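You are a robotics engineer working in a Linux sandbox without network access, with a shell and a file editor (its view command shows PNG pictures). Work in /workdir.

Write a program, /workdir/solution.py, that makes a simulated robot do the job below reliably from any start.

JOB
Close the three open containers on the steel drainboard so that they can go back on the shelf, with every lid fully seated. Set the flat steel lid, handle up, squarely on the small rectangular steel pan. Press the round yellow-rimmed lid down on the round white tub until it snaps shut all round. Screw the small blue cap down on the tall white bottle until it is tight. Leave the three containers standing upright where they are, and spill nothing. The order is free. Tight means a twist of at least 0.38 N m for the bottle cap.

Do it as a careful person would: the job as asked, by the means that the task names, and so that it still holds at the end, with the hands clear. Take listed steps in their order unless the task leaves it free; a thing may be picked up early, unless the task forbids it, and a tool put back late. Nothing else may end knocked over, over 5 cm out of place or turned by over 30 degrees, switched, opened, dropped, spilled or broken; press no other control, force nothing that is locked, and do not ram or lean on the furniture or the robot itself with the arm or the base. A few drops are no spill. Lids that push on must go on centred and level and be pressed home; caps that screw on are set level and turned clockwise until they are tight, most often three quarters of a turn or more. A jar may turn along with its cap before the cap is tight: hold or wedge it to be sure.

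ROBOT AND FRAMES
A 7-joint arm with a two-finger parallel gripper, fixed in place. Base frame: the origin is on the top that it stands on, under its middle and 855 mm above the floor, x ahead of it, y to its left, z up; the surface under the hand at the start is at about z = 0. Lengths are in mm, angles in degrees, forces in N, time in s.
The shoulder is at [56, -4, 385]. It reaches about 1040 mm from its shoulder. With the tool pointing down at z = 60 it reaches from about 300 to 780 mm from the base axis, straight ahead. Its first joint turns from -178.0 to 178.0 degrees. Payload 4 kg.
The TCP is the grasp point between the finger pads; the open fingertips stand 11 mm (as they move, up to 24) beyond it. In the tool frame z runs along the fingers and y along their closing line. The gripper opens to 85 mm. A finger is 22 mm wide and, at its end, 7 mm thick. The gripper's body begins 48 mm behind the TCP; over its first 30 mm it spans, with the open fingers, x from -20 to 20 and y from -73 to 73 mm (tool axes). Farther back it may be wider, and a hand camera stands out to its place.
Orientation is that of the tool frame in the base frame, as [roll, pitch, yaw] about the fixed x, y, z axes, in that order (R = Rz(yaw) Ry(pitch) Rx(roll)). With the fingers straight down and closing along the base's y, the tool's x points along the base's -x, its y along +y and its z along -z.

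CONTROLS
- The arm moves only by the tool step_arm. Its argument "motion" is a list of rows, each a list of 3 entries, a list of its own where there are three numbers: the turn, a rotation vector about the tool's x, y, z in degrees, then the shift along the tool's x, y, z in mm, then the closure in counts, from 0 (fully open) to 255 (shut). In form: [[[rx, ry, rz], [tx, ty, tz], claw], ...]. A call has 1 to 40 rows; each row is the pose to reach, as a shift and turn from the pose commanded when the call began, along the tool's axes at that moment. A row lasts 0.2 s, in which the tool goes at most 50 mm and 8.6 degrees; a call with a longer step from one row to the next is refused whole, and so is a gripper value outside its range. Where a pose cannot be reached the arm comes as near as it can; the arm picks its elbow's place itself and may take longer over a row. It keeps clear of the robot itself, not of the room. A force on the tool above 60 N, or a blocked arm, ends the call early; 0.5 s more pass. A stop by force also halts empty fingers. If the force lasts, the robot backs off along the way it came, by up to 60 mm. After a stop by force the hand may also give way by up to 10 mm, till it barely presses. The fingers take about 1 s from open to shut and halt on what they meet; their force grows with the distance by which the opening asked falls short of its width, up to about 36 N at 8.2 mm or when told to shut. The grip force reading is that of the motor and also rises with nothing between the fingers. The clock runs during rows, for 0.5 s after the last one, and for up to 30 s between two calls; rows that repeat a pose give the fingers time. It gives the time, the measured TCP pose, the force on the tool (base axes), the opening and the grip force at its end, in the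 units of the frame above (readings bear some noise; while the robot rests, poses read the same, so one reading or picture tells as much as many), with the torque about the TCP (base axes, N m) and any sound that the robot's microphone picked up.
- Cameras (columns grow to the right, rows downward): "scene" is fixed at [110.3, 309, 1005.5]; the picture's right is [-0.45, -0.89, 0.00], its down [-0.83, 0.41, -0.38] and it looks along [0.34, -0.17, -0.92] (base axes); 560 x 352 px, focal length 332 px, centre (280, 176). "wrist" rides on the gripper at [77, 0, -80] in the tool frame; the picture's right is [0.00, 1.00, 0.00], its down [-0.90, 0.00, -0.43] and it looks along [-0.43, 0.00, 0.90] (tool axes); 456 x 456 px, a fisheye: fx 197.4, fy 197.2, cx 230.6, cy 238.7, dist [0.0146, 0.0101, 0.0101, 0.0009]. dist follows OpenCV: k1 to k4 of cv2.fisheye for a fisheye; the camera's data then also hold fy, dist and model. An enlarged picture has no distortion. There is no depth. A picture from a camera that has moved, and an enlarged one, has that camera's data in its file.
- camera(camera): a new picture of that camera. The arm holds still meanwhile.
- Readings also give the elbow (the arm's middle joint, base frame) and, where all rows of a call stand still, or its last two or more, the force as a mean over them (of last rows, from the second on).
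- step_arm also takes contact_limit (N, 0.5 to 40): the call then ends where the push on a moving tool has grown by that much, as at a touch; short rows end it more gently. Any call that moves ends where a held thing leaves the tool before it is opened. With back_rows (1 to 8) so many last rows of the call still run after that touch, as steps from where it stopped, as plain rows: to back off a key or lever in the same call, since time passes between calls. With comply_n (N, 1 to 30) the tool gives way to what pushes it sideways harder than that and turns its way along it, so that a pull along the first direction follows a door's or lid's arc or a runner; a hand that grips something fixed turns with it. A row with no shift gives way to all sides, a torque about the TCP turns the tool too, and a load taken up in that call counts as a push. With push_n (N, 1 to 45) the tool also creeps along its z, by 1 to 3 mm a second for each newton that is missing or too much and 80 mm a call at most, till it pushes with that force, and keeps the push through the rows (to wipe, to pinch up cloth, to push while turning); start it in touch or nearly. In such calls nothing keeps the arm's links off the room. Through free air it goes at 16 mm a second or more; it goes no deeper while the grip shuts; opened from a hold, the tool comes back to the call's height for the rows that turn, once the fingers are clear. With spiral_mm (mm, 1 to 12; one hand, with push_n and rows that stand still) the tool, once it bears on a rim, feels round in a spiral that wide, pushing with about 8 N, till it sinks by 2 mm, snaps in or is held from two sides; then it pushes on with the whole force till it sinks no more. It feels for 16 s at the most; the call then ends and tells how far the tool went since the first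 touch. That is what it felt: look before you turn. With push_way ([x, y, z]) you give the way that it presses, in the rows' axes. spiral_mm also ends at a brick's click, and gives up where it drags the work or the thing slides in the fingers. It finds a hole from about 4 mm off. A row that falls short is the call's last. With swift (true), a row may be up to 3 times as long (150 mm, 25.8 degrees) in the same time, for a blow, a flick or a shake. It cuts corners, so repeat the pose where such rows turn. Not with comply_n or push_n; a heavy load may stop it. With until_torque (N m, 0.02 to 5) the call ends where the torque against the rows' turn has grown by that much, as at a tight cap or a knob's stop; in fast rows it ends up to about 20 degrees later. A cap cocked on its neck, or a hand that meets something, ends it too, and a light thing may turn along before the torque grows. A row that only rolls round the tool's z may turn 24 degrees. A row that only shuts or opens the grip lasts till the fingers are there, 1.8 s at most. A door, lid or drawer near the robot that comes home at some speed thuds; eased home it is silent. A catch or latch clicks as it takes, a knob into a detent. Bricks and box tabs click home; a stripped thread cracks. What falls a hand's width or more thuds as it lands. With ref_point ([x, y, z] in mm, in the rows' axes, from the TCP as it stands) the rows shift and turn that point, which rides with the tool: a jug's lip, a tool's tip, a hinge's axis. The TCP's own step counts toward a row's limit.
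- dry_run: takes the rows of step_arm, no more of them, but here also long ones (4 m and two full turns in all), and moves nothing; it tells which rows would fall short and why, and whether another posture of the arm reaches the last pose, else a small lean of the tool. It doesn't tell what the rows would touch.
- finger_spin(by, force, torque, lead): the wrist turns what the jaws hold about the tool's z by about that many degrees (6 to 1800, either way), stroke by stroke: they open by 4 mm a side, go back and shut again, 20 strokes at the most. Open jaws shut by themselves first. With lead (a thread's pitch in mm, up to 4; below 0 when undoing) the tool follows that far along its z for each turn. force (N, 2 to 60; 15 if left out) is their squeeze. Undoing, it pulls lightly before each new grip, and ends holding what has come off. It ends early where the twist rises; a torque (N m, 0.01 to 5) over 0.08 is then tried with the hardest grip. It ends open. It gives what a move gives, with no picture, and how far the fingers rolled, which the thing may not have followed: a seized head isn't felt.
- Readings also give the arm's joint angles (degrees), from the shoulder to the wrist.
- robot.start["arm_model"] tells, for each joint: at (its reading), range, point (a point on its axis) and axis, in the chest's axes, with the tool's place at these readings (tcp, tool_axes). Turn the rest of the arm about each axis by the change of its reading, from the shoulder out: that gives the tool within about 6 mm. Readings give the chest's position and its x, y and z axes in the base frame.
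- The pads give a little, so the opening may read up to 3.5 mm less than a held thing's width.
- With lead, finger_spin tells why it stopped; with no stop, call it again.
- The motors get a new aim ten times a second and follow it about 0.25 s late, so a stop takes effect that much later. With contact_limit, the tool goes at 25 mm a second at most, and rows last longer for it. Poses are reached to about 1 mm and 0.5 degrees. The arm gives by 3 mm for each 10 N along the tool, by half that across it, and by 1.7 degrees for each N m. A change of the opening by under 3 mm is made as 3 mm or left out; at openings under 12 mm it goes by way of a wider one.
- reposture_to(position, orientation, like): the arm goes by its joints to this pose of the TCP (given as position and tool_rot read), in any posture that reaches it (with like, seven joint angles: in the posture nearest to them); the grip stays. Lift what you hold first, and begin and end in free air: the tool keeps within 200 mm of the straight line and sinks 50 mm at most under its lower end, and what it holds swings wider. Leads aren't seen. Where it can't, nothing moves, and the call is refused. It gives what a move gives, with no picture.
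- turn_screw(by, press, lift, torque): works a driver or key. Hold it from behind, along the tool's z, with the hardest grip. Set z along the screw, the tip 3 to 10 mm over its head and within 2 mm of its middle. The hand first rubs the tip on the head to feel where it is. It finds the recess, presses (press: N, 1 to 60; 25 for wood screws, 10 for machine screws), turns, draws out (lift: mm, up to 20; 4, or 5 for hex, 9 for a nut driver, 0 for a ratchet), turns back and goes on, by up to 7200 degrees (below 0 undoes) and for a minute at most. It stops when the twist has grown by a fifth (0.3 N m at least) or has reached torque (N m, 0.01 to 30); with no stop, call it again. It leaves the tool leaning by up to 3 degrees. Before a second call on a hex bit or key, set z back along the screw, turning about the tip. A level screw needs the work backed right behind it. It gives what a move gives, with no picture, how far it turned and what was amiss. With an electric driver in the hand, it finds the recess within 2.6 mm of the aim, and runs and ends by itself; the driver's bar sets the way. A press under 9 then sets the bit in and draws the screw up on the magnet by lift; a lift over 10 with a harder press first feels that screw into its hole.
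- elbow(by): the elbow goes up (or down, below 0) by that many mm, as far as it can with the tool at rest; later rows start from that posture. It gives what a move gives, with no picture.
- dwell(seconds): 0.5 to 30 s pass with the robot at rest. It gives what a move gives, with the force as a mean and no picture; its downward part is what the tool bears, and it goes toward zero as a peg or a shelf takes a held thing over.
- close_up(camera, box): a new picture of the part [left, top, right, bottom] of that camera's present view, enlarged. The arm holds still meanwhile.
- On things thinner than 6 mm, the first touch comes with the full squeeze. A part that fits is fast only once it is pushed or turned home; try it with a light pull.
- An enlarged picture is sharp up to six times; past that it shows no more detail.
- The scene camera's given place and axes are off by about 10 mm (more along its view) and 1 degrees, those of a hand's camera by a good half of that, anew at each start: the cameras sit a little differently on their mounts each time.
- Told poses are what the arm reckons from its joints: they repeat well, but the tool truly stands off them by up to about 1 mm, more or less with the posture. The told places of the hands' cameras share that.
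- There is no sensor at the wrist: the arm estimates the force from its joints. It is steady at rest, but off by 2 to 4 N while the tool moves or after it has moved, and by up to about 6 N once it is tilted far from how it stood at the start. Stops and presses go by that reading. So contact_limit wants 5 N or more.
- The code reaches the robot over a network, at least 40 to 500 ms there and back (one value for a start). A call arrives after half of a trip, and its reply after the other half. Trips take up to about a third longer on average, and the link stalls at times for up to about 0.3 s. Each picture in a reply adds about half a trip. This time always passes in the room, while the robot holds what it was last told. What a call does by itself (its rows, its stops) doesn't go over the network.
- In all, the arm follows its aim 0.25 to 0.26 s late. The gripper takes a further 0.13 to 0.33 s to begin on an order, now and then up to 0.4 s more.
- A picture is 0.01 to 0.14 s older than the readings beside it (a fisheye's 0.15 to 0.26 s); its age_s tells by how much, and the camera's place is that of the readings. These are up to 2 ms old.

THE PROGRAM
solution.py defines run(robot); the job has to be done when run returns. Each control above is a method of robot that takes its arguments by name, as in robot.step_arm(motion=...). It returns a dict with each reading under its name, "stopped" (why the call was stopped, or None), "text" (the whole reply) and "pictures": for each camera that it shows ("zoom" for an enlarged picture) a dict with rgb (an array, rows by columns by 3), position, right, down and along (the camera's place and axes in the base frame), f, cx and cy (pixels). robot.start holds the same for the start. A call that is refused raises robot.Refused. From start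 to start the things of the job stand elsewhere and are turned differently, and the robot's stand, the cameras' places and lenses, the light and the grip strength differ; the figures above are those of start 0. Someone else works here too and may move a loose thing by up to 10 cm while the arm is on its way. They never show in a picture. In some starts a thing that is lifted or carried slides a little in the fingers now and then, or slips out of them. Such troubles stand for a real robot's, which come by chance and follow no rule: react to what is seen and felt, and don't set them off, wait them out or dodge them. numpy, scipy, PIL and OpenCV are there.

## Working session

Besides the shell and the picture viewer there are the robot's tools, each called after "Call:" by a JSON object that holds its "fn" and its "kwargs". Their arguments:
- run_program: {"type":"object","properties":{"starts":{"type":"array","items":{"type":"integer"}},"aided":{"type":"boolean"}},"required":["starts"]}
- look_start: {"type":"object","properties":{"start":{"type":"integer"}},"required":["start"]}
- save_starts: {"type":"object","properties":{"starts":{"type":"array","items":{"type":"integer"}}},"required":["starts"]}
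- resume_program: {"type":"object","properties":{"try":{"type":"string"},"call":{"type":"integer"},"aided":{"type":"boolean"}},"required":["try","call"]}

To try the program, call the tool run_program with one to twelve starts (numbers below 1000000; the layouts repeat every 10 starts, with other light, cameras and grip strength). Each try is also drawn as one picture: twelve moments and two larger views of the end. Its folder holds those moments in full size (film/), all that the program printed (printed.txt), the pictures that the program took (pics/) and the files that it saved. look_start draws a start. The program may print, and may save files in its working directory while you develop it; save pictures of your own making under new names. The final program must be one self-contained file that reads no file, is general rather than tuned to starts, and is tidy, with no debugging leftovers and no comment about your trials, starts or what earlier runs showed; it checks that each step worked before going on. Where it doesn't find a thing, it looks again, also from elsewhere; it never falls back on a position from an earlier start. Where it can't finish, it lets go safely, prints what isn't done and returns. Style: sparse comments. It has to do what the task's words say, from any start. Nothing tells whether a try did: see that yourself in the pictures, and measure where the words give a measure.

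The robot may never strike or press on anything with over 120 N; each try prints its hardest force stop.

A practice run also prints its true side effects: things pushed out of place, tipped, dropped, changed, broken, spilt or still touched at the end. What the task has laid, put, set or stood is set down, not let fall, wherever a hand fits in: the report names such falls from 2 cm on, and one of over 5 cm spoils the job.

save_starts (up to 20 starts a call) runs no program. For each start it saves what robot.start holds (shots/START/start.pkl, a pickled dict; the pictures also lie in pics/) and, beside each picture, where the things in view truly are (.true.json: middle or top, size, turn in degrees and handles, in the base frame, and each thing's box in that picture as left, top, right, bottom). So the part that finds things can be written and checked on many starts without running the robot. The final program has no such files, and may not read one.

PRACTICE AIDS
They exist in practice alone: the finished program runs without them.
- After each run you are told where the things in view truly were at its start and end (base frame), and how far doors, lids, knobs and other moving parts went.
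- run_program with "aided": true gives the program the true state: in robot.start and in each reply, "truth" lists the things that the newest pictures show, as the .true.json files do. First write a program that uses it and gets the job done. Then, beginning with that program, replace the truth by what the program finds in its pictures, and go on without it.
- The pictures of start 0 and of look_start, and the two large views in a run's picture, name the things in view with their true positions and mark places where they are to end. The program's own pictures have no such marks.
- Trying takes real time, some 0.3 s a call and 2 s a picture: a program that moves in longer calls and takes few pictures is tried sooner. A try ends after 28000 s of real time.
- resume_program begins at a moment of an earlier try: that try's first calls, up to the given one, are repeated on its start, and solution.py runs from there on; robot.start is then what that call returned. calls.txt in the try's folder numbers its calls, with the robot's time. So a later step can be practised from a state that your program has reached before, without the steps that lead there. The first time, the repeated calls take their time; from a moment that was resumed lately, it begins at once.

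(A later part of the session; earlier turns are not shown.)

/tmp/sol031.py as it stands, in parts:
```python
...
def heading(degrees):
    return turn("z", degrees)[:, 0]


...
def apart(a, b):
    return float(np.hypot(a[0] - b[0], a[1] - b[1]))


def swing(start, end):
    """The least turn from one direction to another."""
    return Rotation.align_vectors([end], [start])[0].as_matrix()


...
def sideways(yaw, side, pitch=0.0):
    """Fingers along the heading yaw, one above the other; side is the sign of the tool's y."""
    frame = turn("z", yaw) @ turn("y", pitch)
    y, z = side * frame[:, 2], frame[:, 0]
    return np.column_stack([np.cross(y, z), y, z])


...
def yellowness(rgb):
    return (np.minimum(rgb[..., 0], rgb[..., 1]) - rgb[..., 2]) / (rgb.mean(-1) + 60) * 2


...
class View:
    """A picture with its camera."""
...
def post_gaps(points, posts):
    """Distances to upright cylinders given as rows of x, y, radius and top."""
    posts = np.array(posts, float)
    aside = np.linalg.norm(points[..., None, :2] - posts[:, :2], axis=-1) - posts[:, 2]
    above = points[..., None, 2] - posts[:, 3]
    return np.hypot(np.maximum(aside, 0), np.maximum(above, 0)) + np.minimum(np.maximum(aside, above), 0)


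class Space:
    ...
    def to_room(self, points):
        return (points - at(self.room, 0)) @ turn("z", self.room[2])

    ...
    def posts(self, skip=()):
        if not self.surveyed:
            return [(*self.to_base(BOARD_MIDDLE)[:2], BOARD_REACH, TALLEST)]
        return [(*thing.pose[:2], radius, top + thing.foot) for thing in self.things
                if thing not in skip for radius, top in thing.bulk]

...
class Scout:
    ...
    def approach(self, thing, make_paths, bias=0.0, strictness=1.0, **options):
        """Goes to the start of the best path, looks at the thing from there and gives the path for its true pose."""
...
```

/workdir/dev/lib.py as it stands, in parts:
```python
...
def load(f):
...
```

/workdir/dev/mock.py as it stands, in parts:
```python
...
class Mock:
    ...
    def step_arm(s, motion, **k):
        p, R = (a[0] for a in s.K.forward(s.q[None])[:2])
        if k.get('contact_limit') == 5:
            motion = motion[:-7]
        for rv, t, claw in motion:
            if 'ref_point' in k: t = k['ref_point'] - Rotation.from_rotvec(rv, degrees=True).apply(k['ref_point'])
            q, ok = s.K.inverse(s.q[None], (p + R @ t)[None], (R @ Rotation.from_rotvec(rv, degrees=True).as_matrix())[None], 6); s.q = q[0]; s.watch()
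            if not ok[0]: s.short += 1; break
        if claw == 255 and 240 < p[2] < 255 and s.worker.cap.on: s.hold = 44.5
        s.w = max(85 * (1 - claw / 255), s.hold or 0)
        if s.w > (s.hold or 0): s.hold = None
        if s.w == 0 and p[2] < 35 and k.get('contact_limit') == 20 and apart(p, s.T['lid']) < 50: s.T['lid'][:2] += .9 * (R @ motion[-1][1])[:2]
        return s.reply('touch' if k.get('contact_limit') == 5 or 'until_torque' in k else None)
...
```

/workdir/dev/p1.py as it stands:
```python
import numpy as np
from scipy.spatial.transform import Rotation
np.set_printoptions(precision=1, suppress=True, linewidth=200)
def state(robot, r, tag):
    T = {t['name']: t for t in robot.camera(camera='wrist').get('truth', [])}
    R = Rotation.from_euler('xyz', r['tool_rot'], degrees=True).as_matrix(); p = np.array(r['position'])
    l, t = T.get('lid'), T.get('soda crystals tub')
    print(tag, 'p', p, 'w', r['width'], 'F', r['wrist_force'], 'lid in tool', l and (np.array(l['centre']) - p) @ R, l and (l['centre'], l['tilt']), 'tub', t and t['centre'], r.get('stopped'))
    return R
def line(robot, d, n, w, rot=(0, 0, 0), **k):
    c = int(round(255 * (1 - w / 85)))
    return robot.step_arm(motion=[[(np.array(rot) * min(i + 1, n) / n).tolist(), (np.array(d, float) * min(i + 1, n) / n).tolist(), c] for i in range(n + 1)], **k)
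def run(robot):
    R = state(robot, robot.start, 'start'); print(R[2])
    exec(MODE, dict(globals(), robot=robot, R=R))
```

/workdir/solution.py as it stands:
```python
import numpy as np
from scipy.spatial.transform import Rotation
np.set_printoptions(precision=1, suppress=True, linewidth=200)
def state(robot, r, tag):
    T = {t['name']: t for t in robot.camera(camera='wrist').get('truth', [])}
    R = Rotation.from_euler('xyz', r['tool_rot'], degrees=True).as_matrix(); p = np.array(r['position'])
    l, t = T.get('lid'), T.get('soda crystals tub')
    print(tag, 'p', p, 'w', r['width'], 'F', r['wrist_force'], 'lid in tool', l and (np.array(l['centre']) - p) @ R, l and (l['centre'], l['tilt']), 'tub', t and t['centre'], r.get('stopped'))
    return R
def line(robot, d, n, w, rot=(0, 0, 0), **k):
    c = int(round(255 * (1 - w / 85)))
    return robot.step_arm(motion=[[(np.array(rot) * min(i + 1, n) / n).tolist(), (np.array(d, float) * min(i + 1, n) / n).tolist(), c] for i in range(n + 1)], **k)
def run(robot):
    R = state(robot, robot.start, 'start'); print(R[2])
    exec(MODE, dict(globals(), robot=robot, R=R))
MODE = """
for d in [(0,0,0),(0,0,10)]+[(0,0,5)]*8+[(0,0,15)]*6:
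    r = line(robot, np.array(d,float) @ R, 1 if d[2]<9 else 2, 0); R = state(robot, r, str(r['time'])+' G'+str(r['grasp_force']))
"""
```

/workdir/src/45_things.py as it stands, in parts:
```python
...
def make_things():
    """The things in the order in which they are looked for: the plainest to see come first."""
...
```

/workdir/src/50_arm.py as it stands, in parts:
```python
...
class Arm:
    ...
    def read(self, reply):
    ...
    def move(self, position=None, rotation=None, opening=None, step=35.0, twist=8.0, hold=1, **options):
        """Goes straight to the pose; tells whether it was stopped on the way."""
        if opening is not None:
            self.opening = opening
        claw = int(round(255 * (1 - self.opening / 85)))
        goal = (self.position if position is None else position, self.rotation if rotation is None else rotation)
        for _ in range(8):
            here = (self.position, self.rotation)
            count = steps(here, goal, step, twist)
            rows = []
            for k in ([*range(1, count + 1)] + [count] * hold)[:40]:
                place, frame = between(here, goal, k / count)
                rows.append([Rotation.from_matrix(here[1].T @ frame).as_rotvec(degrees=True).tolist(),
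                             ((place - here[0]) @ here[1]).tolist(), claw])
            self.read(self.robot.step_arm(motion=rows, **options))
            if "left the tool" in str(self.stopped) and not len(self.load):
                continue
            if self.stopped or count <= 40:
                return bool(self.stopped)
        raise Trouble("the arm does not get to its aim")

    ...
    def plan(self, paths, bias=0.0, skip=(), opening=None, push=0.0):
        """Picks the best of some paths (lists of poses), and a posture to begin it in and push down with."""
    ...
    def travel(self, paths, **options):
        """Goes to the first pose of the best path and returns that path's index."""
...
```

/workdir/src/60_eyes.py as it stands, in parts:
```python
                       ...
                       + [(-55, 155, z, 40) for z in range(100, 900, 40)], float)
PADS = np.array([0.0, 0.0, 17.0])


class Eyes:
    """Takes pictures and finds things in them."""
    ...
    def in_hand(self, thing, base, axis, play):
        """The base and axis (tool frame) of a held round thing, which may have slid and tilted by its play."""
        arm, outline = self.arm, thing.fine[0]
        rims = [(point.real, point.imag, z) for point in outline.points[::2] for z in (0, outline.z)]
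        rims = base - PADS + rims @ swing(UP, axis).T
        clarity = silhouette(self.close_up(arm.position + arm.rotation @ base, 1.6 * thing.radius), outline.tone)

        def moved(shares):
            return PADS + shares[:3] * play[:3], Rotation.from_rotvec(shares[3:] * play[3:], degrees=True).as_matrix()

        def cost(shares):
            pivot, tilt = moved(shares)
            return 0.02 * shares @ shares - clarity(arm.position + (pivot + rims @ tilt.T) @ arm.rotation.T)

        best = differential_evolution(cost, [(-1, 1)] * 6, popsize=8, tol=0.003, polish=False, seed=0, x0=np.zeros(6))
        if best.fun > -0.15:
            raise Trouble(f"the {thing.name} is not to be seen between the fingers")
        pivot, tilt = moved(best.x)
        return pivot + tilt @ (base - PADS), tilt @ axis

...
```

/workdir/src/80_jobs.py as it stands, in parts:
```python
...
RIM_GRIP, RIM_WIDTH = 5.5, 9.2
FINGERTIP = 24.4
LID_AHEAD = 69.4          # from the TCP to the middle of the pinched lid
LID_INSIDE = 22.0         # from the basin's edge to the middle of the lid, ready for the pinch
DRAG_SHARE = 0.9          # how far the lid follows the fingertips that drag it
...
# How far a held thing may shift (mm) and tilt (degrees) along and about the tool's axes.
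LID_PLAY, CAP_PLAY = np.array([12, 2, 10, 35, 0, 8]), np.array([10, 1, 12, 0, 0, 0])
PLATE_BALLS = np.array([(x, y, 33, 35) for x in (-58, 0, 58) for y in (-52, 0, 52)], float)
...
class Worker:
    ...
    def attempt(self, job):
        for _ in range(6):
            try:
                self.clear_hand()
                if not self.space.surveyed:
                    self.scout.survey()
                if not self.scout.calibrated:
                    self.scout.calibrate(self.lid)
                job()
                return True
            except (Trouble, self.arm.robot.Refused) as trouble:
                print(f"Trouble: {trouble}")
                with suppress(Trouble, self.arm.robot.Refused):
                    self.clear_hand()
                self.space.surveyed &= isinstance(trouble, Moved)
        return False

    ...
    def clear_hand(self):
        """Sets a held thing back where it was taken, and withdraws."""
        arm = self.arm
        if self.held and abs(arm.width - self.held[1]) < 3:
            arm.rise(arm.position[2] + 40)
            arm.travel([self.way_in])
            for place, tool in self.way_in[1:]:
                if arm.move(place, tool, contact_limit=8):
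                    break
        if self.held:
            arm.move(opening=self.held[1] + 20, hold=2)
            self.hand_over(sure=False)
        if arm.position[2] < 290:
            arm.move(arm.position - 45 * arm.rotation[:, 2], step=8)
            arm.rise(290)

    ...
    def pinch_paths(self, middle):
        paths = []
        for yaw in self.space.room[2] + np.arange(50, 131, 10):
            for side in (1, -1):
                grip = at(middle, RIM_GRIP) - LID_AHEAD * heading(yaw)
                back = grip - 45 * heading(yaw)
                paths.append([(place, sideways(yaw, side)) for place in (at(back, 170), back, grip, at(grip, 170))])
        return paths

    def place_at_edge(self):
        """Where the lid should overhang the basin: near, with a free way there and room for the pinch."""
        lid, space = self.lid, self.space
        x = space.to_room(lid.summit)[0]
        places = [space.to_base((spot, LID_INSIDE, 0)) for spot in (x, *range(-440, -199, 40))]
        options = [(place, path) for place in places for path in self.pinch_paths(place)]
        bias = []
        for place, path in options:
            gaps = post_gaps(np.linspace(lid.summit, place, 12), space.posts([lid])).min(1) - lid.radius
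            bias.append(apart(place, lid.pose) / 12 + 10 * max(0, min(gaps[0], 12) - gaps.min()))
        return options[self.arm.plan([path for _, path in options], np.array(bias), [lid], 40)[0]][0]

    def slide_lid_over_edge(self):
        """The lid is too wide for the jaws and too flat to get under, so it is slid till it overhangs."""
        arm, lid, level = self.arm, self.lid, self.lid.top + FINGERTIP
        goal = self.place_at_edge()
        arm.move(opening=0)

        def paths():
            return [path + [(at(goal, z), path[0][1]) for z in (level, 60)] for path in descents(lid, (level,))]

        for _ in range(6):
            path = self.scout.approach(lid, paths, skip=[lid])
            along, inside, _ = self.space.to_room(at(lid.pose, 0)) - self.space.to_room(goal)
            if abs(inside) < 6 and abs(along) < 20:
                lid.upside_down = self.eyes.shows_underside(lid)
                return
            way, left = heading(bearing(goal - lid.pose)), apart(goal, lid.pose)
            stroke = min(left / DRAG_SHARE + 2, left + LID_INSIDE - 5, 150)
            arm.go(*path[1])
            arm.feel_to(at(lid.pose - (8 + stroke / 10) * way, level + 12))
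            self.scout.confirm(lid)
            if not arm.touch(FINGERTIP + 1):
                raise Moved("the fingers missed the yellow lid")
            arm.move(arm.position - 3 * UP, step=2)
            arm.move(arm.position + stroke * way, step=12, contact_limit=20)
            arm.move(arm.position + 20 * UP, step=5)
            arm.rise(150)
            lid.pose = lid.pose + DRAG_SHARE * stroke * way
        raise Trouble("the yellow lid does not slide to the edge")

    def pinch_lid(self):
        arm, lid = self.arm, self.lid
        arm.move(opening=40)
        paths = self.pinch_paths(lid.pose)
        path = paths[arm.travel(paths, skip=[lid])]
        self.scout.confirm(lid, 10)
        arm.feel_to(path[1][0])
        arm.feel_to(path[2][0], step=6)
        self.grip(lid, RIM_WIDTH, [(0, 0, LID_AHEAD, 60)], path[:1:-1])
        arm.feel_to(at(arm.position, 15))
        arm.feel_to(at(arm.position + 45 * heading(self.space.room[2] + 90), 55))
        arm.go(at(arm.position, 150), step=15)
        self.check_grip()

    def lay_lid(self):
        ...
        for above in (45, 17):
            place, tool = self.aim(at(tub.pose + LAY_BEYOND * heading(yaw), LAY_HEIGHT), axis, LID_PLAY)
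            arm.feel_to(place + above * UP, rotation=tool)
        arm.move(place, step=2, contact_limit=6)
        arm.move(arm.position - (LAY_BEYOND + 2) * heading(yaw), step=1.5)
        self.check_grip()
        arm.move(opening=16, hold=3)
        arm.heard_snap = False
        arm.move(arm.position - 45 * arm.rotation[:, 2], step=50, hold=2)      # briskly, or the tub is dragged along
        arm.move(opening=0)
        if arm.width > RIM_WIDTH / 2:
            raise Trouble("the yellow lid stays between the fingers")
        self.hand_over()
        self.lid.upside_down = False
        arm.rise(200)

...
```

```bash
cd /workdir && sed -n 90,97p runs/042_start45/calls.txt | cut -c1-200; cat dev/p1.py > solution.py; cat >> solution.py <<'E'
MODE = """
r = robot.start
print(r['position'], r['wrist_force'])
for k in range(8):
    R = Rotation.from_euler('xyz', r['tool_rot'], degrees=True).as_matrix()
    r = line(robot, np.array([0, -15, 0]) @ R, 2, 0)
    print(r['position'], r['wrist_force'], r['wrist_torque'], r.get('stopped'))
state(robot, r, 'end')
"""
E
```

```text
90 170.1 s step_arm
91 171.2 s step_arm
92 171.5 s close_up
93 175.8 s step_arm
94 177.1 s step_arm
95 179.0 s step_arm
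96 180.8 s step_arm
97 182.3 s step_arm
```

Call:
{"fn": "resume_program", "kwargs": {"try": "042_start45", "call": 94, "aided": true}}

```text
start 45: the program ran to its end; ended at 189 s after 10 calls; force stops 0; side effects: soda tub/cap is still touched; picture: runs/044_start45/film.png
truly, at the start (base frame, mm): steel pan lid middle [205.0, 372.0, 18.0], turned 6.0 degrees; sixth size steel pan middle [433.0, 446.0, 33.0], turned 170.0 degrees; soda crystals tub middle [551.0, 271.0, 54.0], turned -6.0 degrees; pot detergent bottle middle [569.0, 41.0, 119.0], turned 168.0 degrees
truly, at the end (base frame, mm): steel pan lid middle [205.0, 372.0, 18.0], turned 6.0 degrees; sixth size steel pan middle [433.0, 446.0, 33.0], turned 170.0 degrees; soda crystals tub middle [551.0, 271.0, 54.0], turned -6.0 degrees; pot detergent bottle middle [569.0, 41.0, 119.0], turned 168.0 degrees; lid middle [400.0, -76.0, 5.0], turned -89.0 degrees; bottle cap middle [280.0, 230.0, 9.0], turned -90.0 degrees; left mixer hot tap middle [635.0, -280.0, 158.0], turned to 0.0 degrees (shut 0.0, open 120.0); left swing spout middle [573.0, -332.0, 201.0], turned to -38.0 degrees (shut -70.0, open 70.0)
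truly, parts that move: left swing spout turns from -70 (shut) to 70 (open) degrees: -38 at the start, -38 to -38 on the way, -38 at the end; left mixer hot tap turns from 0 (shut) to 120 (open) degrees: 0 at the start, 0 to 0 on the way, 0 at the end
start p [398.8  44.9  32.9] w 0.0 F [0.1, -2.5, 8.6] lid in tool [-16.9 -15.5  27.9] ([400.0, 22.0, 5.0], 0) tub [551.0, 271.0, 54.0] None
[-0.  0. -1.]
[398.8, 44.9, 32.9] [0.1, -2.5, 8.6]
[399.2, 31.9, 32.9] [1.4, 2.2, 7.9] [0.06, 0.33, 0.04] None
[399.1, 16.5, 33.0] [1.7, 0.9, 5.8] [0.25, 0.35, 0.06] None
[398.8, 2.1, 32.9] [0.5, 3.1, 7.9] [-0.04, 0.2, -0.05] None
[399.0, -12.1, 33.1] [1.8, 1.3, 7.1] [0.33, 0.3, -0.01] None
[398.5, -28.3, 32.9] [1.0, 1.8, 7.9] [0.27, 0.23, 0.05] None
[398.5, -42.7, 32.8] [1.3, 3.3, 7.6] [0.07, 0.24, 0.07] None
[398.1, -58.7, 32.9] [1.7, 2.1, 4.8] [-0.01, 0.36, 0.05] None
[398.0, -73.9, 33.1] [0.8, 1.5, 7.4] [0.14, 0.13, 0.02] None
end p [398.  -73.9  33.1] w 0.0 F [0.8, 1.5, 7.4] lid in tool [-2.9 -0.2 28.1] ([400.0, -76.0, 5.0], 0) tub [551.0, 271.0, 54.0] None
```

```bash
cd /workdir
python - <<'E'
import re
p='src/80_jobs.py'; s=open(p).read()
s=s.replace('''LID_AHEAD = 69.4          # from the TCP to the middle of the pinched lid
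LID_INSIDE = 22.0 ''','''LID_AHEAD = 58.4          # from the TCP to the middle of the pinched lid, at the least
LID_INSIDE = 16.0 ''')
s=s.replace('''        paths = []
        for yaw in self.space.room[2] + np.arange(50, 131, 10):
            for side in (1, -1):
                grip = at(middle, RIM_GRIP) - LID_AHEAD * heading(yaw)
                back = grip - 45 * heading(yaw)
                paths.append([(place, sideways(yaw, side)) for place in (at(back, 170), back, grip, at(grip, 170))])
        return paths
''','''        """Ways to take the overhanging lid as deeply as the basin's wall allows, and what each lacks in depth."""
        inside, paths, lacks = self.space.to_room(at(middle, 0))[1], [], []
        for slant in range(-40, 41, 10):
            (square, askew, _), yaw = np.abs(heading(slant)), self.space.room[2] + 90 + slant
            ahead = max(LID_AHEAD, FINGERTIP + (inside + 5 + 11 * askew) / square)
            grip = at(middle, RIM_GRIP) - ahead * heading(yaw)
            back = grip - 45 * heading(yaw)
            paths += [[(place, sideways(yaw, side)) for place in (at(back, 170), back, grip, at(grip, 170))] for side in (1, -1)]
            lacks += [ahead - LID_AHEAD] * 2
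        return paths, np.array(lacks)
''')
s=s.replace('''        options = [(place, path) for place in places for path in self.pinch_paths(place)]
        bias = []
        for place, path in options:
            gaps = post_gaps(np.linspace(lid.summit, place, 12), space.posts([lid])).min(1) - lid.radius
            bias.append(apart(place, lid.pose) / 12 + 10 * max(0, min(gaps[0], 12) - gaps.min()))
        return options[self.arm.plan([path for _, path in options], np.array(bias), [lid], 40)[0]][0]
''','''        paths, bias = [], []
        for place in places:
            pinches, lacks = self.pinch_paths(place)
            gaps = post_gaps(np.linspace(lid.summit, place, 12), space.posts([lid])).min(1) - lid.radius
            paths += pinches
            bias += list(3 * lacks + apart(place, lid.pose) / 12 + 10 * max(0, min(gaps[0], 12) - gaps.min()))
        return places[self.arm.plan(paths, np.array(bias), [lid], 40)[0] * len(places) // len(paths)]
''')
s=s.replace('''        for _ in range(6):
            path = self.scout.approach(lid, paths, skip=[lid])''','''        for _ in range(8):
            path = self.scout.approach(lid, paths, skip=[lid])''')
s=s.replace("if abs(inside) < 6 and abs(along) < 20:","if -6 < inside < 3.5 and abs(along) < 20:")
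s=s.replace("left + LID_INSIDE - 5, 150)","left + LID_INSIDE - 8, 150)")
s=s.replace("arm.move(arm.position + stroke * way, step=12, contact_limit=20)","arm.move(arm.position + stroke * way, step=8)")
s=s.replace('''        paths = self.pinch_paths(lid.pose)
        path = paths[arm.travel(paths, skip=[lid])]''','''        paths, lacks = self.pinch_paths(lid.pose)
        path = paths[arm.travel(paths, bias=3 * lacks, skip=[lid])]''')
s=s.replace("arm.move(arm.position - 45 * arm.rotation[:, 2], step=50, hold=2)","arm.move(arm.position - 49 * arm.rotation[:, 2], step=50, hold=2)")
s=s.replace("LID_PLAY, CAP_PLAY = np.array([12, 2, 10, 35, 0, 8])","LID_PLAY, CAP_PLAY = np.array([12, 2, 12, 45, 0, 8])")
s=s.replace('''                if arm.move(place, tool, contact_limit=8):
                    break
        if self.held:
''','''                if arm.move(place, tool, contact_limit=8):
                    arm.move(opening=self.held[1] + 8, hold=2)      # so that what hangs askew can settle
                    arm.move(place, tool, contact_limit=8)
        if self.held:
''')
open(p,'w').write(s)
p='src/60_eyes.py'; s=open(p).read()
s=s.replace("PADS = np.array([0.0, 0.0, 17.0])\n","")
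s=s.replace('''        rims = base - PADS + rims @ swing(UP, axis).T
''','''        pads = np.array([0, 0, base[2] - thing.radius])
        rims = base - pads + rims @ swing(UP, axis).T
''').replace("return PADS + shares","return pads + shares").replace("(base - PADS)","(base - pads)")
open(p,'w').write(s)
E
cat > dev/h5.py <<'E'
exec(open('/workdir/dev/lib.py').read())
T=make_things()[0]
class A: pass
for f in sorted(sum([glob.glob(f'runs/{r}_*/log.pkl') for r in sys.argv[1:]],[]),key=lambda f:int(f.split('start')[1].split('/')[0])):
    L=[e for e in pickle.load(open(f,'rb')) if e['reach']=='hand' and e['name']==T.name]; out=[]
    for e in L[:2]:
        v=View(e['pic']); v.place,v.axes=e['place'],e['axes']
        me=A(); me.arm=A(); me.arm.position,me.arm.rotation=e['position'],e['rotation']; me.close_up=lambda *a:v
        b,a=Eyes.in_hand(me,T,e['base'],e['axis'],LID_PLAY); t=e['truth']['lid']
        c=e['position']+e['rotation']@(b+a*T.top/2)
        out.append(f"tilt {np.degrees(np.arccos((e['rotation']@a)[2])):4.1f} true {t['tilt']:2} err {((c-t['centre'])@e['rotation']).round(1)}")
    print(f.split('/')[1],' | '.join(out))
E
python dev/h5.py 035 042
```

```text
035_start0 tilt  8.9 true 10 err [-0.3  1.7  2.1] | tilt 10.8 true 12 err [-0.1  1.3  0.6]
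035_start1 tilt 10.7 true 10 err [-2.5  2.7  1.5] | tilt 10.9 true 11 err [-3.1  3.   0.9]
035_start3 tilt  8.0 true 10 err [-0.2 -4.5  1.4] | tilt  8.4 true 13 err [-0.1 -8.4  2.1]
035_start4 tilt 11.2 true 12 err [-2.6 -0.2  1.3] | tilt 11.0 true 12 err [-2.  -0.4  0.5]
035_start5 tilt  8.7 true 12 err [-0.7 -3.1  2.6] | tilt 11.3 true 14 err [ 0.1 -3.   1.9]
035_start6 tilt  8.0 true 10 err [-0.1  2.   0.7] | tilt  7.2 true 13 err [0.4 7.9 4.3]
035_start11 tilt  9.6 true  9 err [-1.4  0.8 -0.3] | tilt 11.5 true 11 err [-1.9  1.   0.9]
035_start18 tilt 11.6 true 12 err [-0.5  1.9 -0. ] | tilt 10.8 true 11 err [ 0.3  0.8 -0.1]
035_start22 tilt 10.4 true 11 err [-0.4 -0.9  0.5] | tilt 11.2 true 12 err [-0.4 -0.9 -0.4]
042_start22 tilt 10.4 true 11 err [-1.  -0.4  1.4] | tilt 10.8 true 12 err [-0.2 -0.4 -0.4]
035_start27 tilt 10.1 true 10 err [-3.5 -1.1  1. ] | tilt 11.3 true 10 err [-4.  -1.8  0.6]
035_start29 tilt 10.7 true 11 err [-0.9  0.3  0.9] | tilt 11.0 true 12 err [-1.   1.2  0.7]
042_start29 
035_start38 tilt 10.7 true 11 err [-1.6  0.7 -0.2] | tilt 10.7 true 11 err [-1.3  0.6  1.3]
042_start40 tilt 10.4 true 10 err [-1.4  0.8  0.2] | tilt 11.1 true 11 err [-0.3  0.8  0.7]
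042_start41 tilt 18.2 true 18 err [ 0.3 -0.4 -0.8] | tilt 10.4 true 17 err [-3.1 -6.7  3.9]
042_start42 tilt  9.3 true 10 err [-1.9  0.8  1.8] | tilt 11.7 true 12 err [-0.8  1.4  0.6]
042_start43 tilt 10.8 true 11 err [-1.6 -0.2  0.8] | tilt 10.7 true 11 err [-0.3 -0.1  0.5]
042_start44 tilt 10.1 true 10 err [-2.3  1.6  2.4] | tilt 11.3 true 11 err [-1.5  1.8  0.9]
042_start45 tilt 44.5 true 45 err [-0.1  1.2  0.8] | tilt 41.2 true 42 err [-0.3  1.1  0. ]
042_start46 tilt  9.8 true 10 err [-0.9  0.2  1.4] | tilt 11.4 true 12 err [-0.8 -0.3  0.1]
042_start47 tilt 11.3 true 11 err [-0.8  0.1  0.5] | tilt 10.3 true 10 err [-1.8  1.3  2. ]
042_start48 tilt 10.7 true 10 err [-1.  -0.1 -1.1] | tilt 10.9 true 11 err [-1.4  0.1 -0.6]
042_start49 tilt 10.1 true 10 err [-0.6 -0.2  1.6] | tilt 12.2 true 12 err [-0.2 -0.7  1.1]
```

```bash
cd /workdir && cat > dev/h6.py <<'E'
exec(open('/workdir/dev/lib.py').read())
T=make_things()[0]
class A: pass
_de=differential_evolution; ims=[]
for f,k in (('035_start3',1),('035_start6',1),('042_start41',1),('035_start5',1)):
    e=[e for e in pickle.load(open(f'runs/{f}/log.pkl','rb')) if e['reach']=='hand' and e['name']==T.name][k]
    v=View(e['pic']); v.place,v.axes=e['place'],e['axes']; t=e['truth']['lid']
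    me=A(); me.arm=A(); me.arm.position,me.arm.rotation=e['position'],e['rotation']; me.close_up=lambda *a:v
    for seed in range(4):
        def differential_evolution(c,b,**k):
            k.update(seed=seed,popsize=8+8*seed); r=_de(c,b,**k); global fun; fun=r.fun; return r
        t0=time.time(); b,a=Eyes.in_hand(me,T,e['base'],e['axis'],LID_PLAY); c=e['position']+e['rotation']@(b+a*T.top/2)
        print(f,seed,f"{fun:.3f} tilt {np.degrees(np.arccos((e['rotation']@a)[2])):4.1f} true {t['tilt']:2} err {((c-t['centre'])@e['rotation']).round(1)} {time.time()-t0:.1f}s")
    y=yellowness(v.rgb); ims.append(np.vstack([cv2.resize(e['pic']['rgb'],(350,350)),cv2.resize(np.dstack([np.clip(y*170+40,0,255).astype(np.uint8)]*3),(350,350))]))
Image.fromarray(np.hstack(ims)).save('/tmp/h6.png')
E
python dev/h6.py
```

```text
035_start3 0 -0.387 tilt  8.4 true 13 err [-0.1 -8.4  2.1] 0.1s
035_start3 1 -0.366 tilt 12.5 true 13 err [ 0.2 -2.4  0.2] 0.2s
035_start3 2 -0.387 tilt  8.3 true 13 err [-0.  -8.5  2.2] 0.4s
035_start3 3 -0.387 tilt  8.3 true 13 err [ 0.3 -8.5  2.2] 0.5s
035_start6 0 -0.352 tilt  7.2 true 13 err [0.4 7.9 4.3] 0.2s
035_start6 1 -0.361 tilt 11.2 true 13 err [ 0.3  2.7 -0.2] 0.3s
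035_start6 2 -0.361 tilt 11.3 true 13 err [ 0.2  2.7 -0.1] 0.4s
035_start6 3 -0.361 tilt 11.2 true 13 err [ 0.5  2.7 -0.3] 0.5s
042_start41 0 -0.356 tilt 10.4 true 17 err [-3.1 -6.7  3.9] 0.1s
042_start41 1 -0.356 tilt 10.4 true 17 err [-2.5 -6.7  3.7] 0.4s
042_start41 2 -0.364 tilt 10.5 true 17 err [-2.8 -6.6  4.5] 0.5s
042_start41 3 -0.356 tilt 17.0 true 17 err [-0.7  0.1  0.1] 0.4s
035_start5 0 -0.422 tilt 11.3 true 14 err [ 0.1 -3.   1.9] 0.1s
035_start5 1 -0.422 tilt 11.2 true 14 err [-0.  -3.1  1.9] 0.2s
035_start5 2 -0.422 tilt 11.3 true 14 err [ 0.4 -3.1  1.8] 0.4s
035_start5 3 -0.422 tilt 11.2 true 14 err [-0.1 -3.1  1.7] 0.4s
```

View /tmp/h6.png

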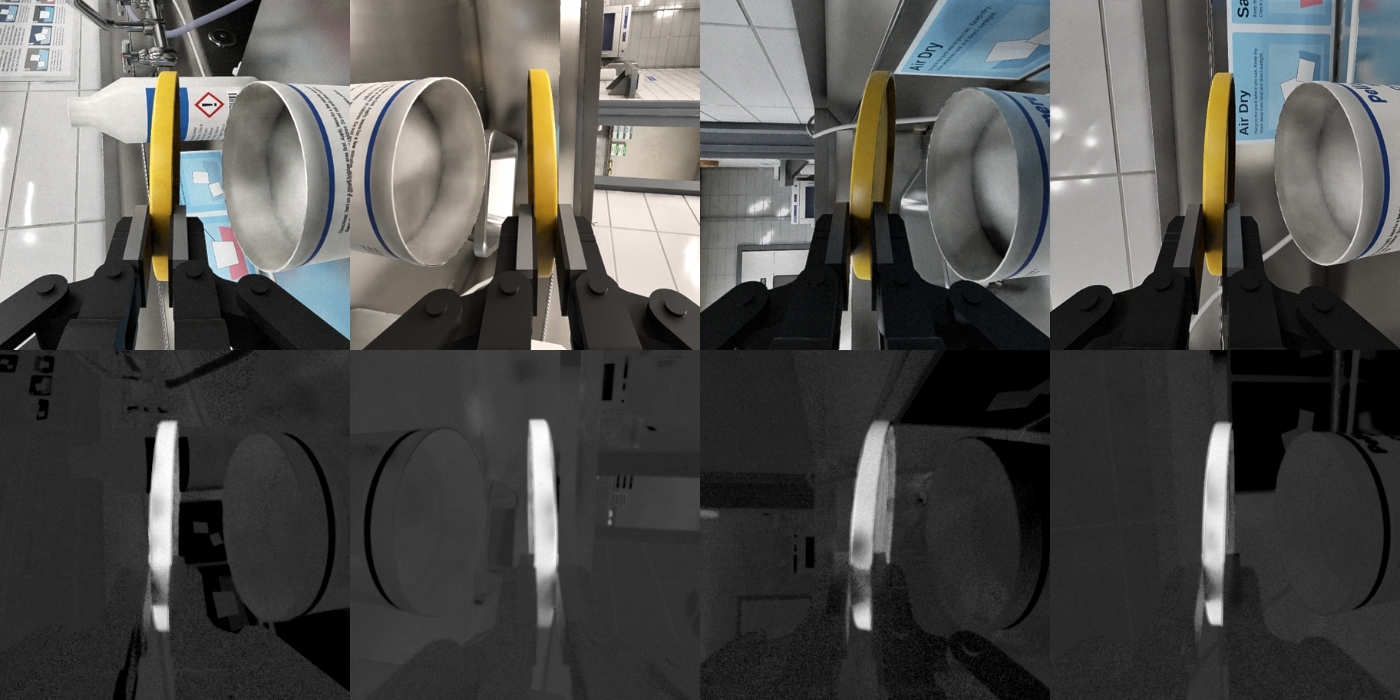

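```bash
cd /workdir && sed -i 's/np.array(\[12, 2, 12, 45, 0, 8\])/np.array([12, 2, 12, 45, 0, 1])/' src/80_jobs.py && sed -i 's/popsize=8, tol/popsize=20, tol/' src/60_eyes.py && python dev/h5.py 035 042; (time python dev/mock.py 0 10) 2>&1 | tail -14
```

```text
035_start0 tilt  8.6 true 10 err [-0.7  1.6  1.6] | tilt 10.6 true 12 err [-0.3  1.2  0.4]
035_start1 tilt 10.4 true 10 err [-2.8  2.4  1.5] | tilt 10.5 true 11 err [-3.3  2.6  1.2]
035_start3 tilt  7.6 true 10 err [-1.  -4.6  2.2] | tilt 12.4 true 13 err [-0.1 -2.3  0.4]
035_start4 tilt 11.2 true 12 err [-2.9 -0.1  1. ] | tilt 10.8 true 12 err [-2.2 -0.5  0.9]
035_start5 tilt  8.3 true 12 err [-1.5 -2.8  2.8] | tilt 10.9 true 14 err [-0.5 -2.9  2.2]
035_start6 tilt  7.4 true 10 err [-0.6  2.   0.7] | tilt 11.6 true 13 err [ 0.1  1.8 -0.3]
035_start11 tilt  8.9 true  9 err [-1.7  0.1 -0.3] | tilt 11.0 true 11 err [-1.7  0.3  0.6]
035_start18 tilt 10.1 true 12 err [-0.3  0.4 -0.2] | tilt  9.2 true 11 err [-0.4 -1.   0.8]
035_start22 tilt 10.3 true 11 err [-0.7 -0.9  0.8] | tilt 11.1 true 12 err [-0.6 -0.8 -0.1]
042_start22 tilt 10.2 true 11 err [-0.9 -0.4  0.8] | tilt 11.0 true 12 err [-0.4 -0.1 -0.1]
035_start27 tilt 10.2 true 10 err [-3.4 -1.2  1.5] | tilt 11.1 true 10 err [-4.1 -1.5  0.8]
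035_start29 tilt 10.8 true 11 err [-0.7  0.6  0.7] | tilt 11.2 true 12 err [-1.2  1.5  0.6]
042_start29 
035_start38 tilt 10.2 true 11 err [-1.2  0.2 -0.4] | tilt 10.1 true 11 err [-1.5 -0.1  0.7]
042_start40 tilt 10.3 true 10 err [-1.5  0.6  0.4] | tilt 11.0 true 11 err [-0.1  0.6  0.3]
042_start41 tilt 18.2 true 18 err [ 0.1 -0.3 -0.7] | tilt 17.0 true 17 err [-0.9  0.1  0.2]
042_start42 tilt  8.6 true 10 err [-1.9 -0.1  1.5] | tilt 11.0 true 12 err [-1.   0.5  0.8]
042_start43 tilt 10.3 true 11 err [-1.7 -0.7  0.7] | tilt 10.7 true 11 err [-0.5 -0.2  0.7]
042_start44 tilt 10.3 true 10 err [-2.1  1.4  2.5] | tilt 10.9 true 11 err [-1.1  1.   0.1]
042_start45 tilt 44.5 true 45 err [-0.3  1.4  1.3] | tilt 41.2 true 42 err [-0.4  1.2  0.2]
042_start46 tilt  9.8 true 10 err [-0.8  0.3  0.9] | tilt 11.4 true 12 err [-0.9 -0.1 -0.1]
042_start47 tilt 10.4 true 11 err [-1.  -0.8  0.5] | tilt  9.7 true 10 err [-1.7  0.6  1.2]
042_start48 tilt 10.3 true 10 err [-1.2 -0.6 -1. ] | tilt 10.5 true 11 err [-1.2 -0.4 -0.7]
042_start49 tilt 10.1 true 10 err [-0.7 -0.2  1.2] | tilt 12.1 true 12 err [-0.4 -0.6  0.9]
0 None calls 213 short 0 bottle gap 56 cpu 38 ["the yellow lid does not slide to the edge @ ['close_tub', 'slide_lid_over_edge']"]
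1 None calls 212 short 0 bottle gap 35 cpu 34 ["the yellow lid does not slide to the edge @ ['close_tub', 'slide_lid_over_edge']"]
2 None calls 208 short 0 bottle gap 42 cpu 37 ["the yellow lid does not slide to the edge @ ['close_tub', 'slide_lid_over_edge']"]
3 None calls 240 short 0 bottle gap 18 cpu 36 ["the yellow lid does not slide to the edge @ ['close_tub', 'slide_lid_over_edge']"]
4 None calls 213 short 0 bottle gap 20 cpu 31 ["the yellow lid does not slide to the edge @ ['close_tub', 'slide_lid_over_edge']"]
5 None calls 215 short 0 bottle gap 30 cpu 33 ["the yellow lid does not slide to the edge @ ['close_tub', 'slide_lid_over_edge']"]
6 None calls 211 short 0 bottle gap 45 cpu 35 ["the yellow lid does not slide to the edge @ ['close_tub', 'slide_lid_over_edge']"]
7 None calls 225 short 0 bottle gap 22 cpu 33 ["the yellow lid does not slide to the edge @ ['close_tub', 'slide_lid_over_edge']"]
8 None calls 239 short 0 bottle gap 16 cpu 34 ["the yellow lid does not slide to the edge @ ['close_tub', 'slide_lid_over_edge']"]
9 None calls 236 short 0 bottle gap 20 cpu 29 ["the yellow lid does not slide to the edge @ ['close_tub', 'slide_lid_over_edge']"]

real	5m41.063s
user	5m35.767s
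sys	0m4.931s
```

```bash
cd /workdir && sed -i "s/p\[2\] < 35 and k.get('contact_limit') == 20 and/p[2] < 35 and 'contact_limit' not in k and/" dev/mock.py && for s in 41 42 43 46 47 48 49; do echo "=== $s"; grep -n -B7 -A3 -E '^Trouble' runs/042_start$s/trace.txt | cut -c1-190 | grep -v '^[0-9]*-  push' | head -24; done; grep -h 'force' runs/042_start46/printed.txt; grep -n 'stopped' runs/042_start46/trace.txt | cut -c1-200
```

```text
=== 41
30-[227] t387 take_plate
31-  [232] t394 sight steel lid r30 ok sc 0.39 sh 0.93 err [ 0.5 -0.5  0.3] z 18.0 tilt 0 cam 164
32-  bottle strayed?
33-  [237] t401 sight bottle r30 FAIL sc 0.11 sh 0.25 err [-132.5   19.1   -0. ] z 119.0 tilt 0 cam 328
34-  [238] t401 sight bottle r115 FAIL sc 0.13 sh 0.20 err [-89.6  43.5  -0. ] z 119.0 tilt 0 cam 328
35-  [244] t408 sight bottle r30 FAIL sc 0.13 sh 0.32 err [-126.8    5.2   -0. ] z 119.0 tilt 0 cam 368
36-  [245] t408 sight bottle r115 FAIL sc 0.14 sh 0.17 err [-81.6  46.   -0. ] z 119.0 tilt 0 cam 368
37:Trouble: the bottle is not where it was seen
38-[245] t408 survey
39-  search {'yellow lid': (3, 'tub'), 'blue cap': (1, None), 'tub': (8, None), 'pan': (1, None), 'steel lid': (5, None), 'bottle': (3, None)} [ 651.  -197.7   -0.5]
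40-  [288] t474 sight pan r30 ok sc 0.45 sh 0.87 err [ 1.2  0.5 -0.4] z 33.0 tilt 0 cam 245
=== 42
53-  [328] t615 sight steel lid r115 ok sc 0.28 sh 0.58 err [ 0.   0.  -0.5] z 83.0 tilt 0 cam 228
54-  [332] t620 sight steel lid r30 FAIL sc 0.35 sh 0.55 err [ 1.3  0.4 -0.2] z 83.0 tilt 0 cam 228
55-  [333] t620 sight steel lid r115 ok sc 0.29 sh 0.46 err [ 0.1 -0.3 -0.6] z 83.0 tilt 0 cam 228
56-  [337] t624 sight steel lid r30 FAIL sc 0.33 sh 0.52 err [ 1.3  0.2 -0.2] z 83.0 tilt 0 cam 229
57-  [338] t624 sight steel lid r115 ok sc 0.29 sh 0.50 err [ 0.3 -0.1 -0.5] z 83.0 tilt 0 cam 229
58-  [343] t630 sight steel lid r30 FAIL sc 0.36 sh 0.60 err [ 1.6  0.5 -0.2] z 83.0 tilt 0 cam 229
59-  [344] t630 sight steel lid r115 ok sc 0.29 sh 0.50 err [ 0.3  0.2 -0.5] z 83.0 tilt 0 cam 229
60:Trouble: the steel lid is not where it was seen
61-[346] t634 survey
62-  search {'yellow lid': (1, 'tub'), 'blue cap': (1, None), 'tub': (1, None), 'pan': (2, None), 'steel lid': (473, None), 'bottle': (5, None)} [ 652.  -143.2    0.5]
63-  [387] t701 sight pan r30 FAIL sc 0.22 sh 0.31 err [2.9 0.6 0.7] z 33.0 tilt 0 cam 245
64-  [388] t701 sight pan r115 FAIL sc 0.19 sh 0.10 err [  8.  -73.  -51.8] z 33.0 tilt 0 cam 245
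65-  [395] t712 sight pan r30 FAIL sc 0.23 sh 0.39 err [ 3.2  0.5 -0.1] z 33.0 tilt 0 cam 245
66-  [396] t712 sight pan r115 FAIL sc 0.17 sh 0.28 err [ 4.2  0.8 -0.7] z 33.0 tilt 0 cam 245
67:Trouble: the pan is not where it was seen
68-[398] t718 survey
69-  search {'yellow lid': (1, 'tub'), 'blue cap': (1, None), 'tub': (1, None), 'pan': (515, None), 'steel lid': (473, None), 'bottle': (5, None)} [ 652.  -143.2    0.5]
70-  [440] t791 sight pan r30 FAIL sc 0.12 sh 0.15 err [-500.     7.3  -20.1] z 33.0 tilt 0 cam 245
71-  [441] t791 sight pan r115 FAIL sc 0.13 sh 0.01 err [-405.2  -28.   -36.6] z 33.0 tilt 0 cam 245
72-  [445] t798 sight pan r30 FAIL sc 0.12 sh 0.12 err [-502.     7.3  -20.2] z 33.0 tilt 0 cam 245
73-  [446] t798 sight pan r115 FAIL sc 0.18 sh 0.04 err [-396.4  -34.2  -31.7] z 33.0 tilt 0 cam 245
74:Trouble: the pan is not where it was seen
75-[448] t803 survey
76-  search {'yellow lid': (1, 'tub'), 'blue cap': (1, None), 'tub': (1, None), 'pan': (39, None), 'steel lid': (473, None), 'bottle': (5, None)} [ 652.  -143.2    0.5]
=== 43
33-  [228] t378 sight yellow lid r30 ok sc 0.60 sh 1.00 err [0.4 0.1 0. ] z 107.0 tilt 0 cam 251
34-slope [0.  0.1 0. ]
35-tub True [111.1 110.9 111.  111.  110.9 111.  111.1]
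36-  [288] t500 sight pan r30 ok sc 0.46 sh 0.90 err [-0.3 -0.2 -0.4] z 33.0 tilt 0 cam 245
37-[288] t500 take_plate
38-  [294] t509 sight steel lid r30 ok sc 0.42 sh 0.97 err [0.1 0.1 0.1] z 18.0 tilt 0 cam 164
39-  [299] t518 sight steel lid r12 FAIL sc 0.03 sh 0.23 err [ 83.3   9.6 -81.3] z 18.0 tilt 0 cam 61
40:Trouble: the steel lid is no longer in its place
41-  [307] t532 sight pan r30 ok sc 0.46 sh 0.94 err [-0.5 -0.1 -0.5] z 33.0 tilt 0 cam 246
42-[307] t532 take_plate
43-  [314] t542 sight steel lid r30 FAIL sc 0.06 sh 0.13 err [80.9  5.7  4.7] z 18.0 tilt 0 cam 164
=== 46
=== 47
26-slope [ 0.2 -0.2  0. ]
27-  [199] step_arm ['heard: snap'] None [517.7, 203.3, 134.2] 0.0
28-tub True [109.8 109.9 109.8 109.8 109.9 109.8 110.1]
29-  [240] t456 sight pan r30 ok sc 0.42 sh 0.86 err [-0.2  0.2  0.3] z 33.0 tilt 0 cam 245
30-[240] t456 take_plate
31-  [246] t465 sight steel lid r30 ok sc 0.42 sh 0.98 err [ 0.4 -0.1  0.3] z 18.0 tilt 0 cam 164
32-  [252] t476 sight steel lid r12 ok sc 0.12 sh 0.32 err [ 71.4 -48.2  80.2] z 18.0 tilt 0 cam 61
33:Trouble: the steel lid is no longer in its place
34-  [257] t485 sight pan r30 ok sc 0.40 sh 0.89 err [-0.1  0.6  0.4] z 33.0 tilt 0 cam 245
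35-[257] t485 take_plate
36-  [262] t492 sight steel lid r30 FAIL sc 0.09 sh 0.20 err [ 73.2 -17.7  -6.3] z 18.0 tilt 0 cam 164
=== 48
61-  [358] step_arm [] stopped in row 3: the arm was blocked (hand on something outside); the commanded pose is now the measured one [381.3, -346.3, 253.0] 35.2
67:Trouble: the blue cap is not tight
68-[363] t616 survey
69-  search {'yellow lid': (1, 'tub'), 'blue cap': (1, 'bottle'), 'tub': (1, None), 'pan': (1, None), 'steel lid': (11, 'pan'), 'bottle': (3, None)} [ 321.6 -531.2  -45.5]
70-[409] t687 tighten_cap
=== 49
17-  [128] t228 sight bottle r30 ok sc 0.60 sh 1.00 err [ 0.2 -0.1 -0. ] z 119.0 tilt 0 cam 298
18-  [135] t238 sight yellow lid r30 ok sc 0.60 sh 1.00 err [-0.1  0.1 -0. ] z 5.0 tilt 0 cam 149
19-  [138] t245 sight yellow lid r12 ok sc 0.51 sh 0.77 err [-0.2  0.5 -0. ] z 5.0 tilt 0 cam 46
20-  [146] t259 sight yellow lid r30 ok sc 0.60 sh 1.00 err [-0.1  0.5 -0. ] z 5.0 tilt 0 cam 149
21-[148] t259 pinch_lid
22-  [155] t273 sight yellow lid r12 ok sc 0.54 sh 0.68 err [-3.8 -1.2 -0. ] z 5.0 tilt 0 cam 170
23-[167] t299 lay_lid
24:Trouble: the arm did not reach its aim
25-[192] t356 survey
26-  search {'yellow lid': (4, None), 'blue cap': (3, None), 'tub': (0, None), 'pan': (2, None), 'steel lid': (6, None), 'bottle': (5, None)} [ 287.4 -560.4  -45. ]
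27-  [232] t425 sight tub r30 ok sc 0.52 sh 0.91 err [ 0.1 -0.   0. ] z 54.0 tilt 0 cam 237
--
48-  [359] step_arm ['heard: snap'] None [357.4, -229.5, 149.8] 0.0
49-slope [-0.1  0.   0. ]
50-tub True [110.9 111.1 110.9 111.  110.9 111.  111. ]
51-  [405] t738 sight pan r30 ok sc 0.45 sh 0.92 err [-0.9  0.1 -0.6] z 33.0 tilt 0 cam 245
52-[405] t738 take_plate
53-  [411] t746 sight steel lid r30 ok sc 0.44 sh 0.98 err [-0.2 -0.5  0.3] z 18.0 tilt 0 cam 164
54-  [417] t756 sight steel lid r12 FAIL sc 0.09 sh 0.16 err [ 83.9 -49.   80.9] z 18.0 tilt 0 cam 61
55:Trouble: the steel lid is no longer in its place
56-  [425] t769 sight pan r30 ok sc 0.45 sh 0.93 err [-0.7  0.4 -0.5] z 33.0 tilt 0 cam 244
57-[425] t769 take_plate
58-  [430] t776 sight steel lid r30 FAIL sc 0.19 sh 0.39 err [ 59.6 -22.7  -0.1] z 18.0 tilt 0 cam 163
66:  [393] step_arm [] stopped in row 2: the force on the tool passed its limit at 63 N (the readings are from after the stop); the c [540.4, 146.8, 253.1] 34.7
67:swung [-1.8 -4.1  4. ] [-10.4  -3.6  -2. ] 34.7 stopped in row 2: the force on the tool passed its limit at 63 N (the readings are from after the stop); the commanded pose is now the measured one
```

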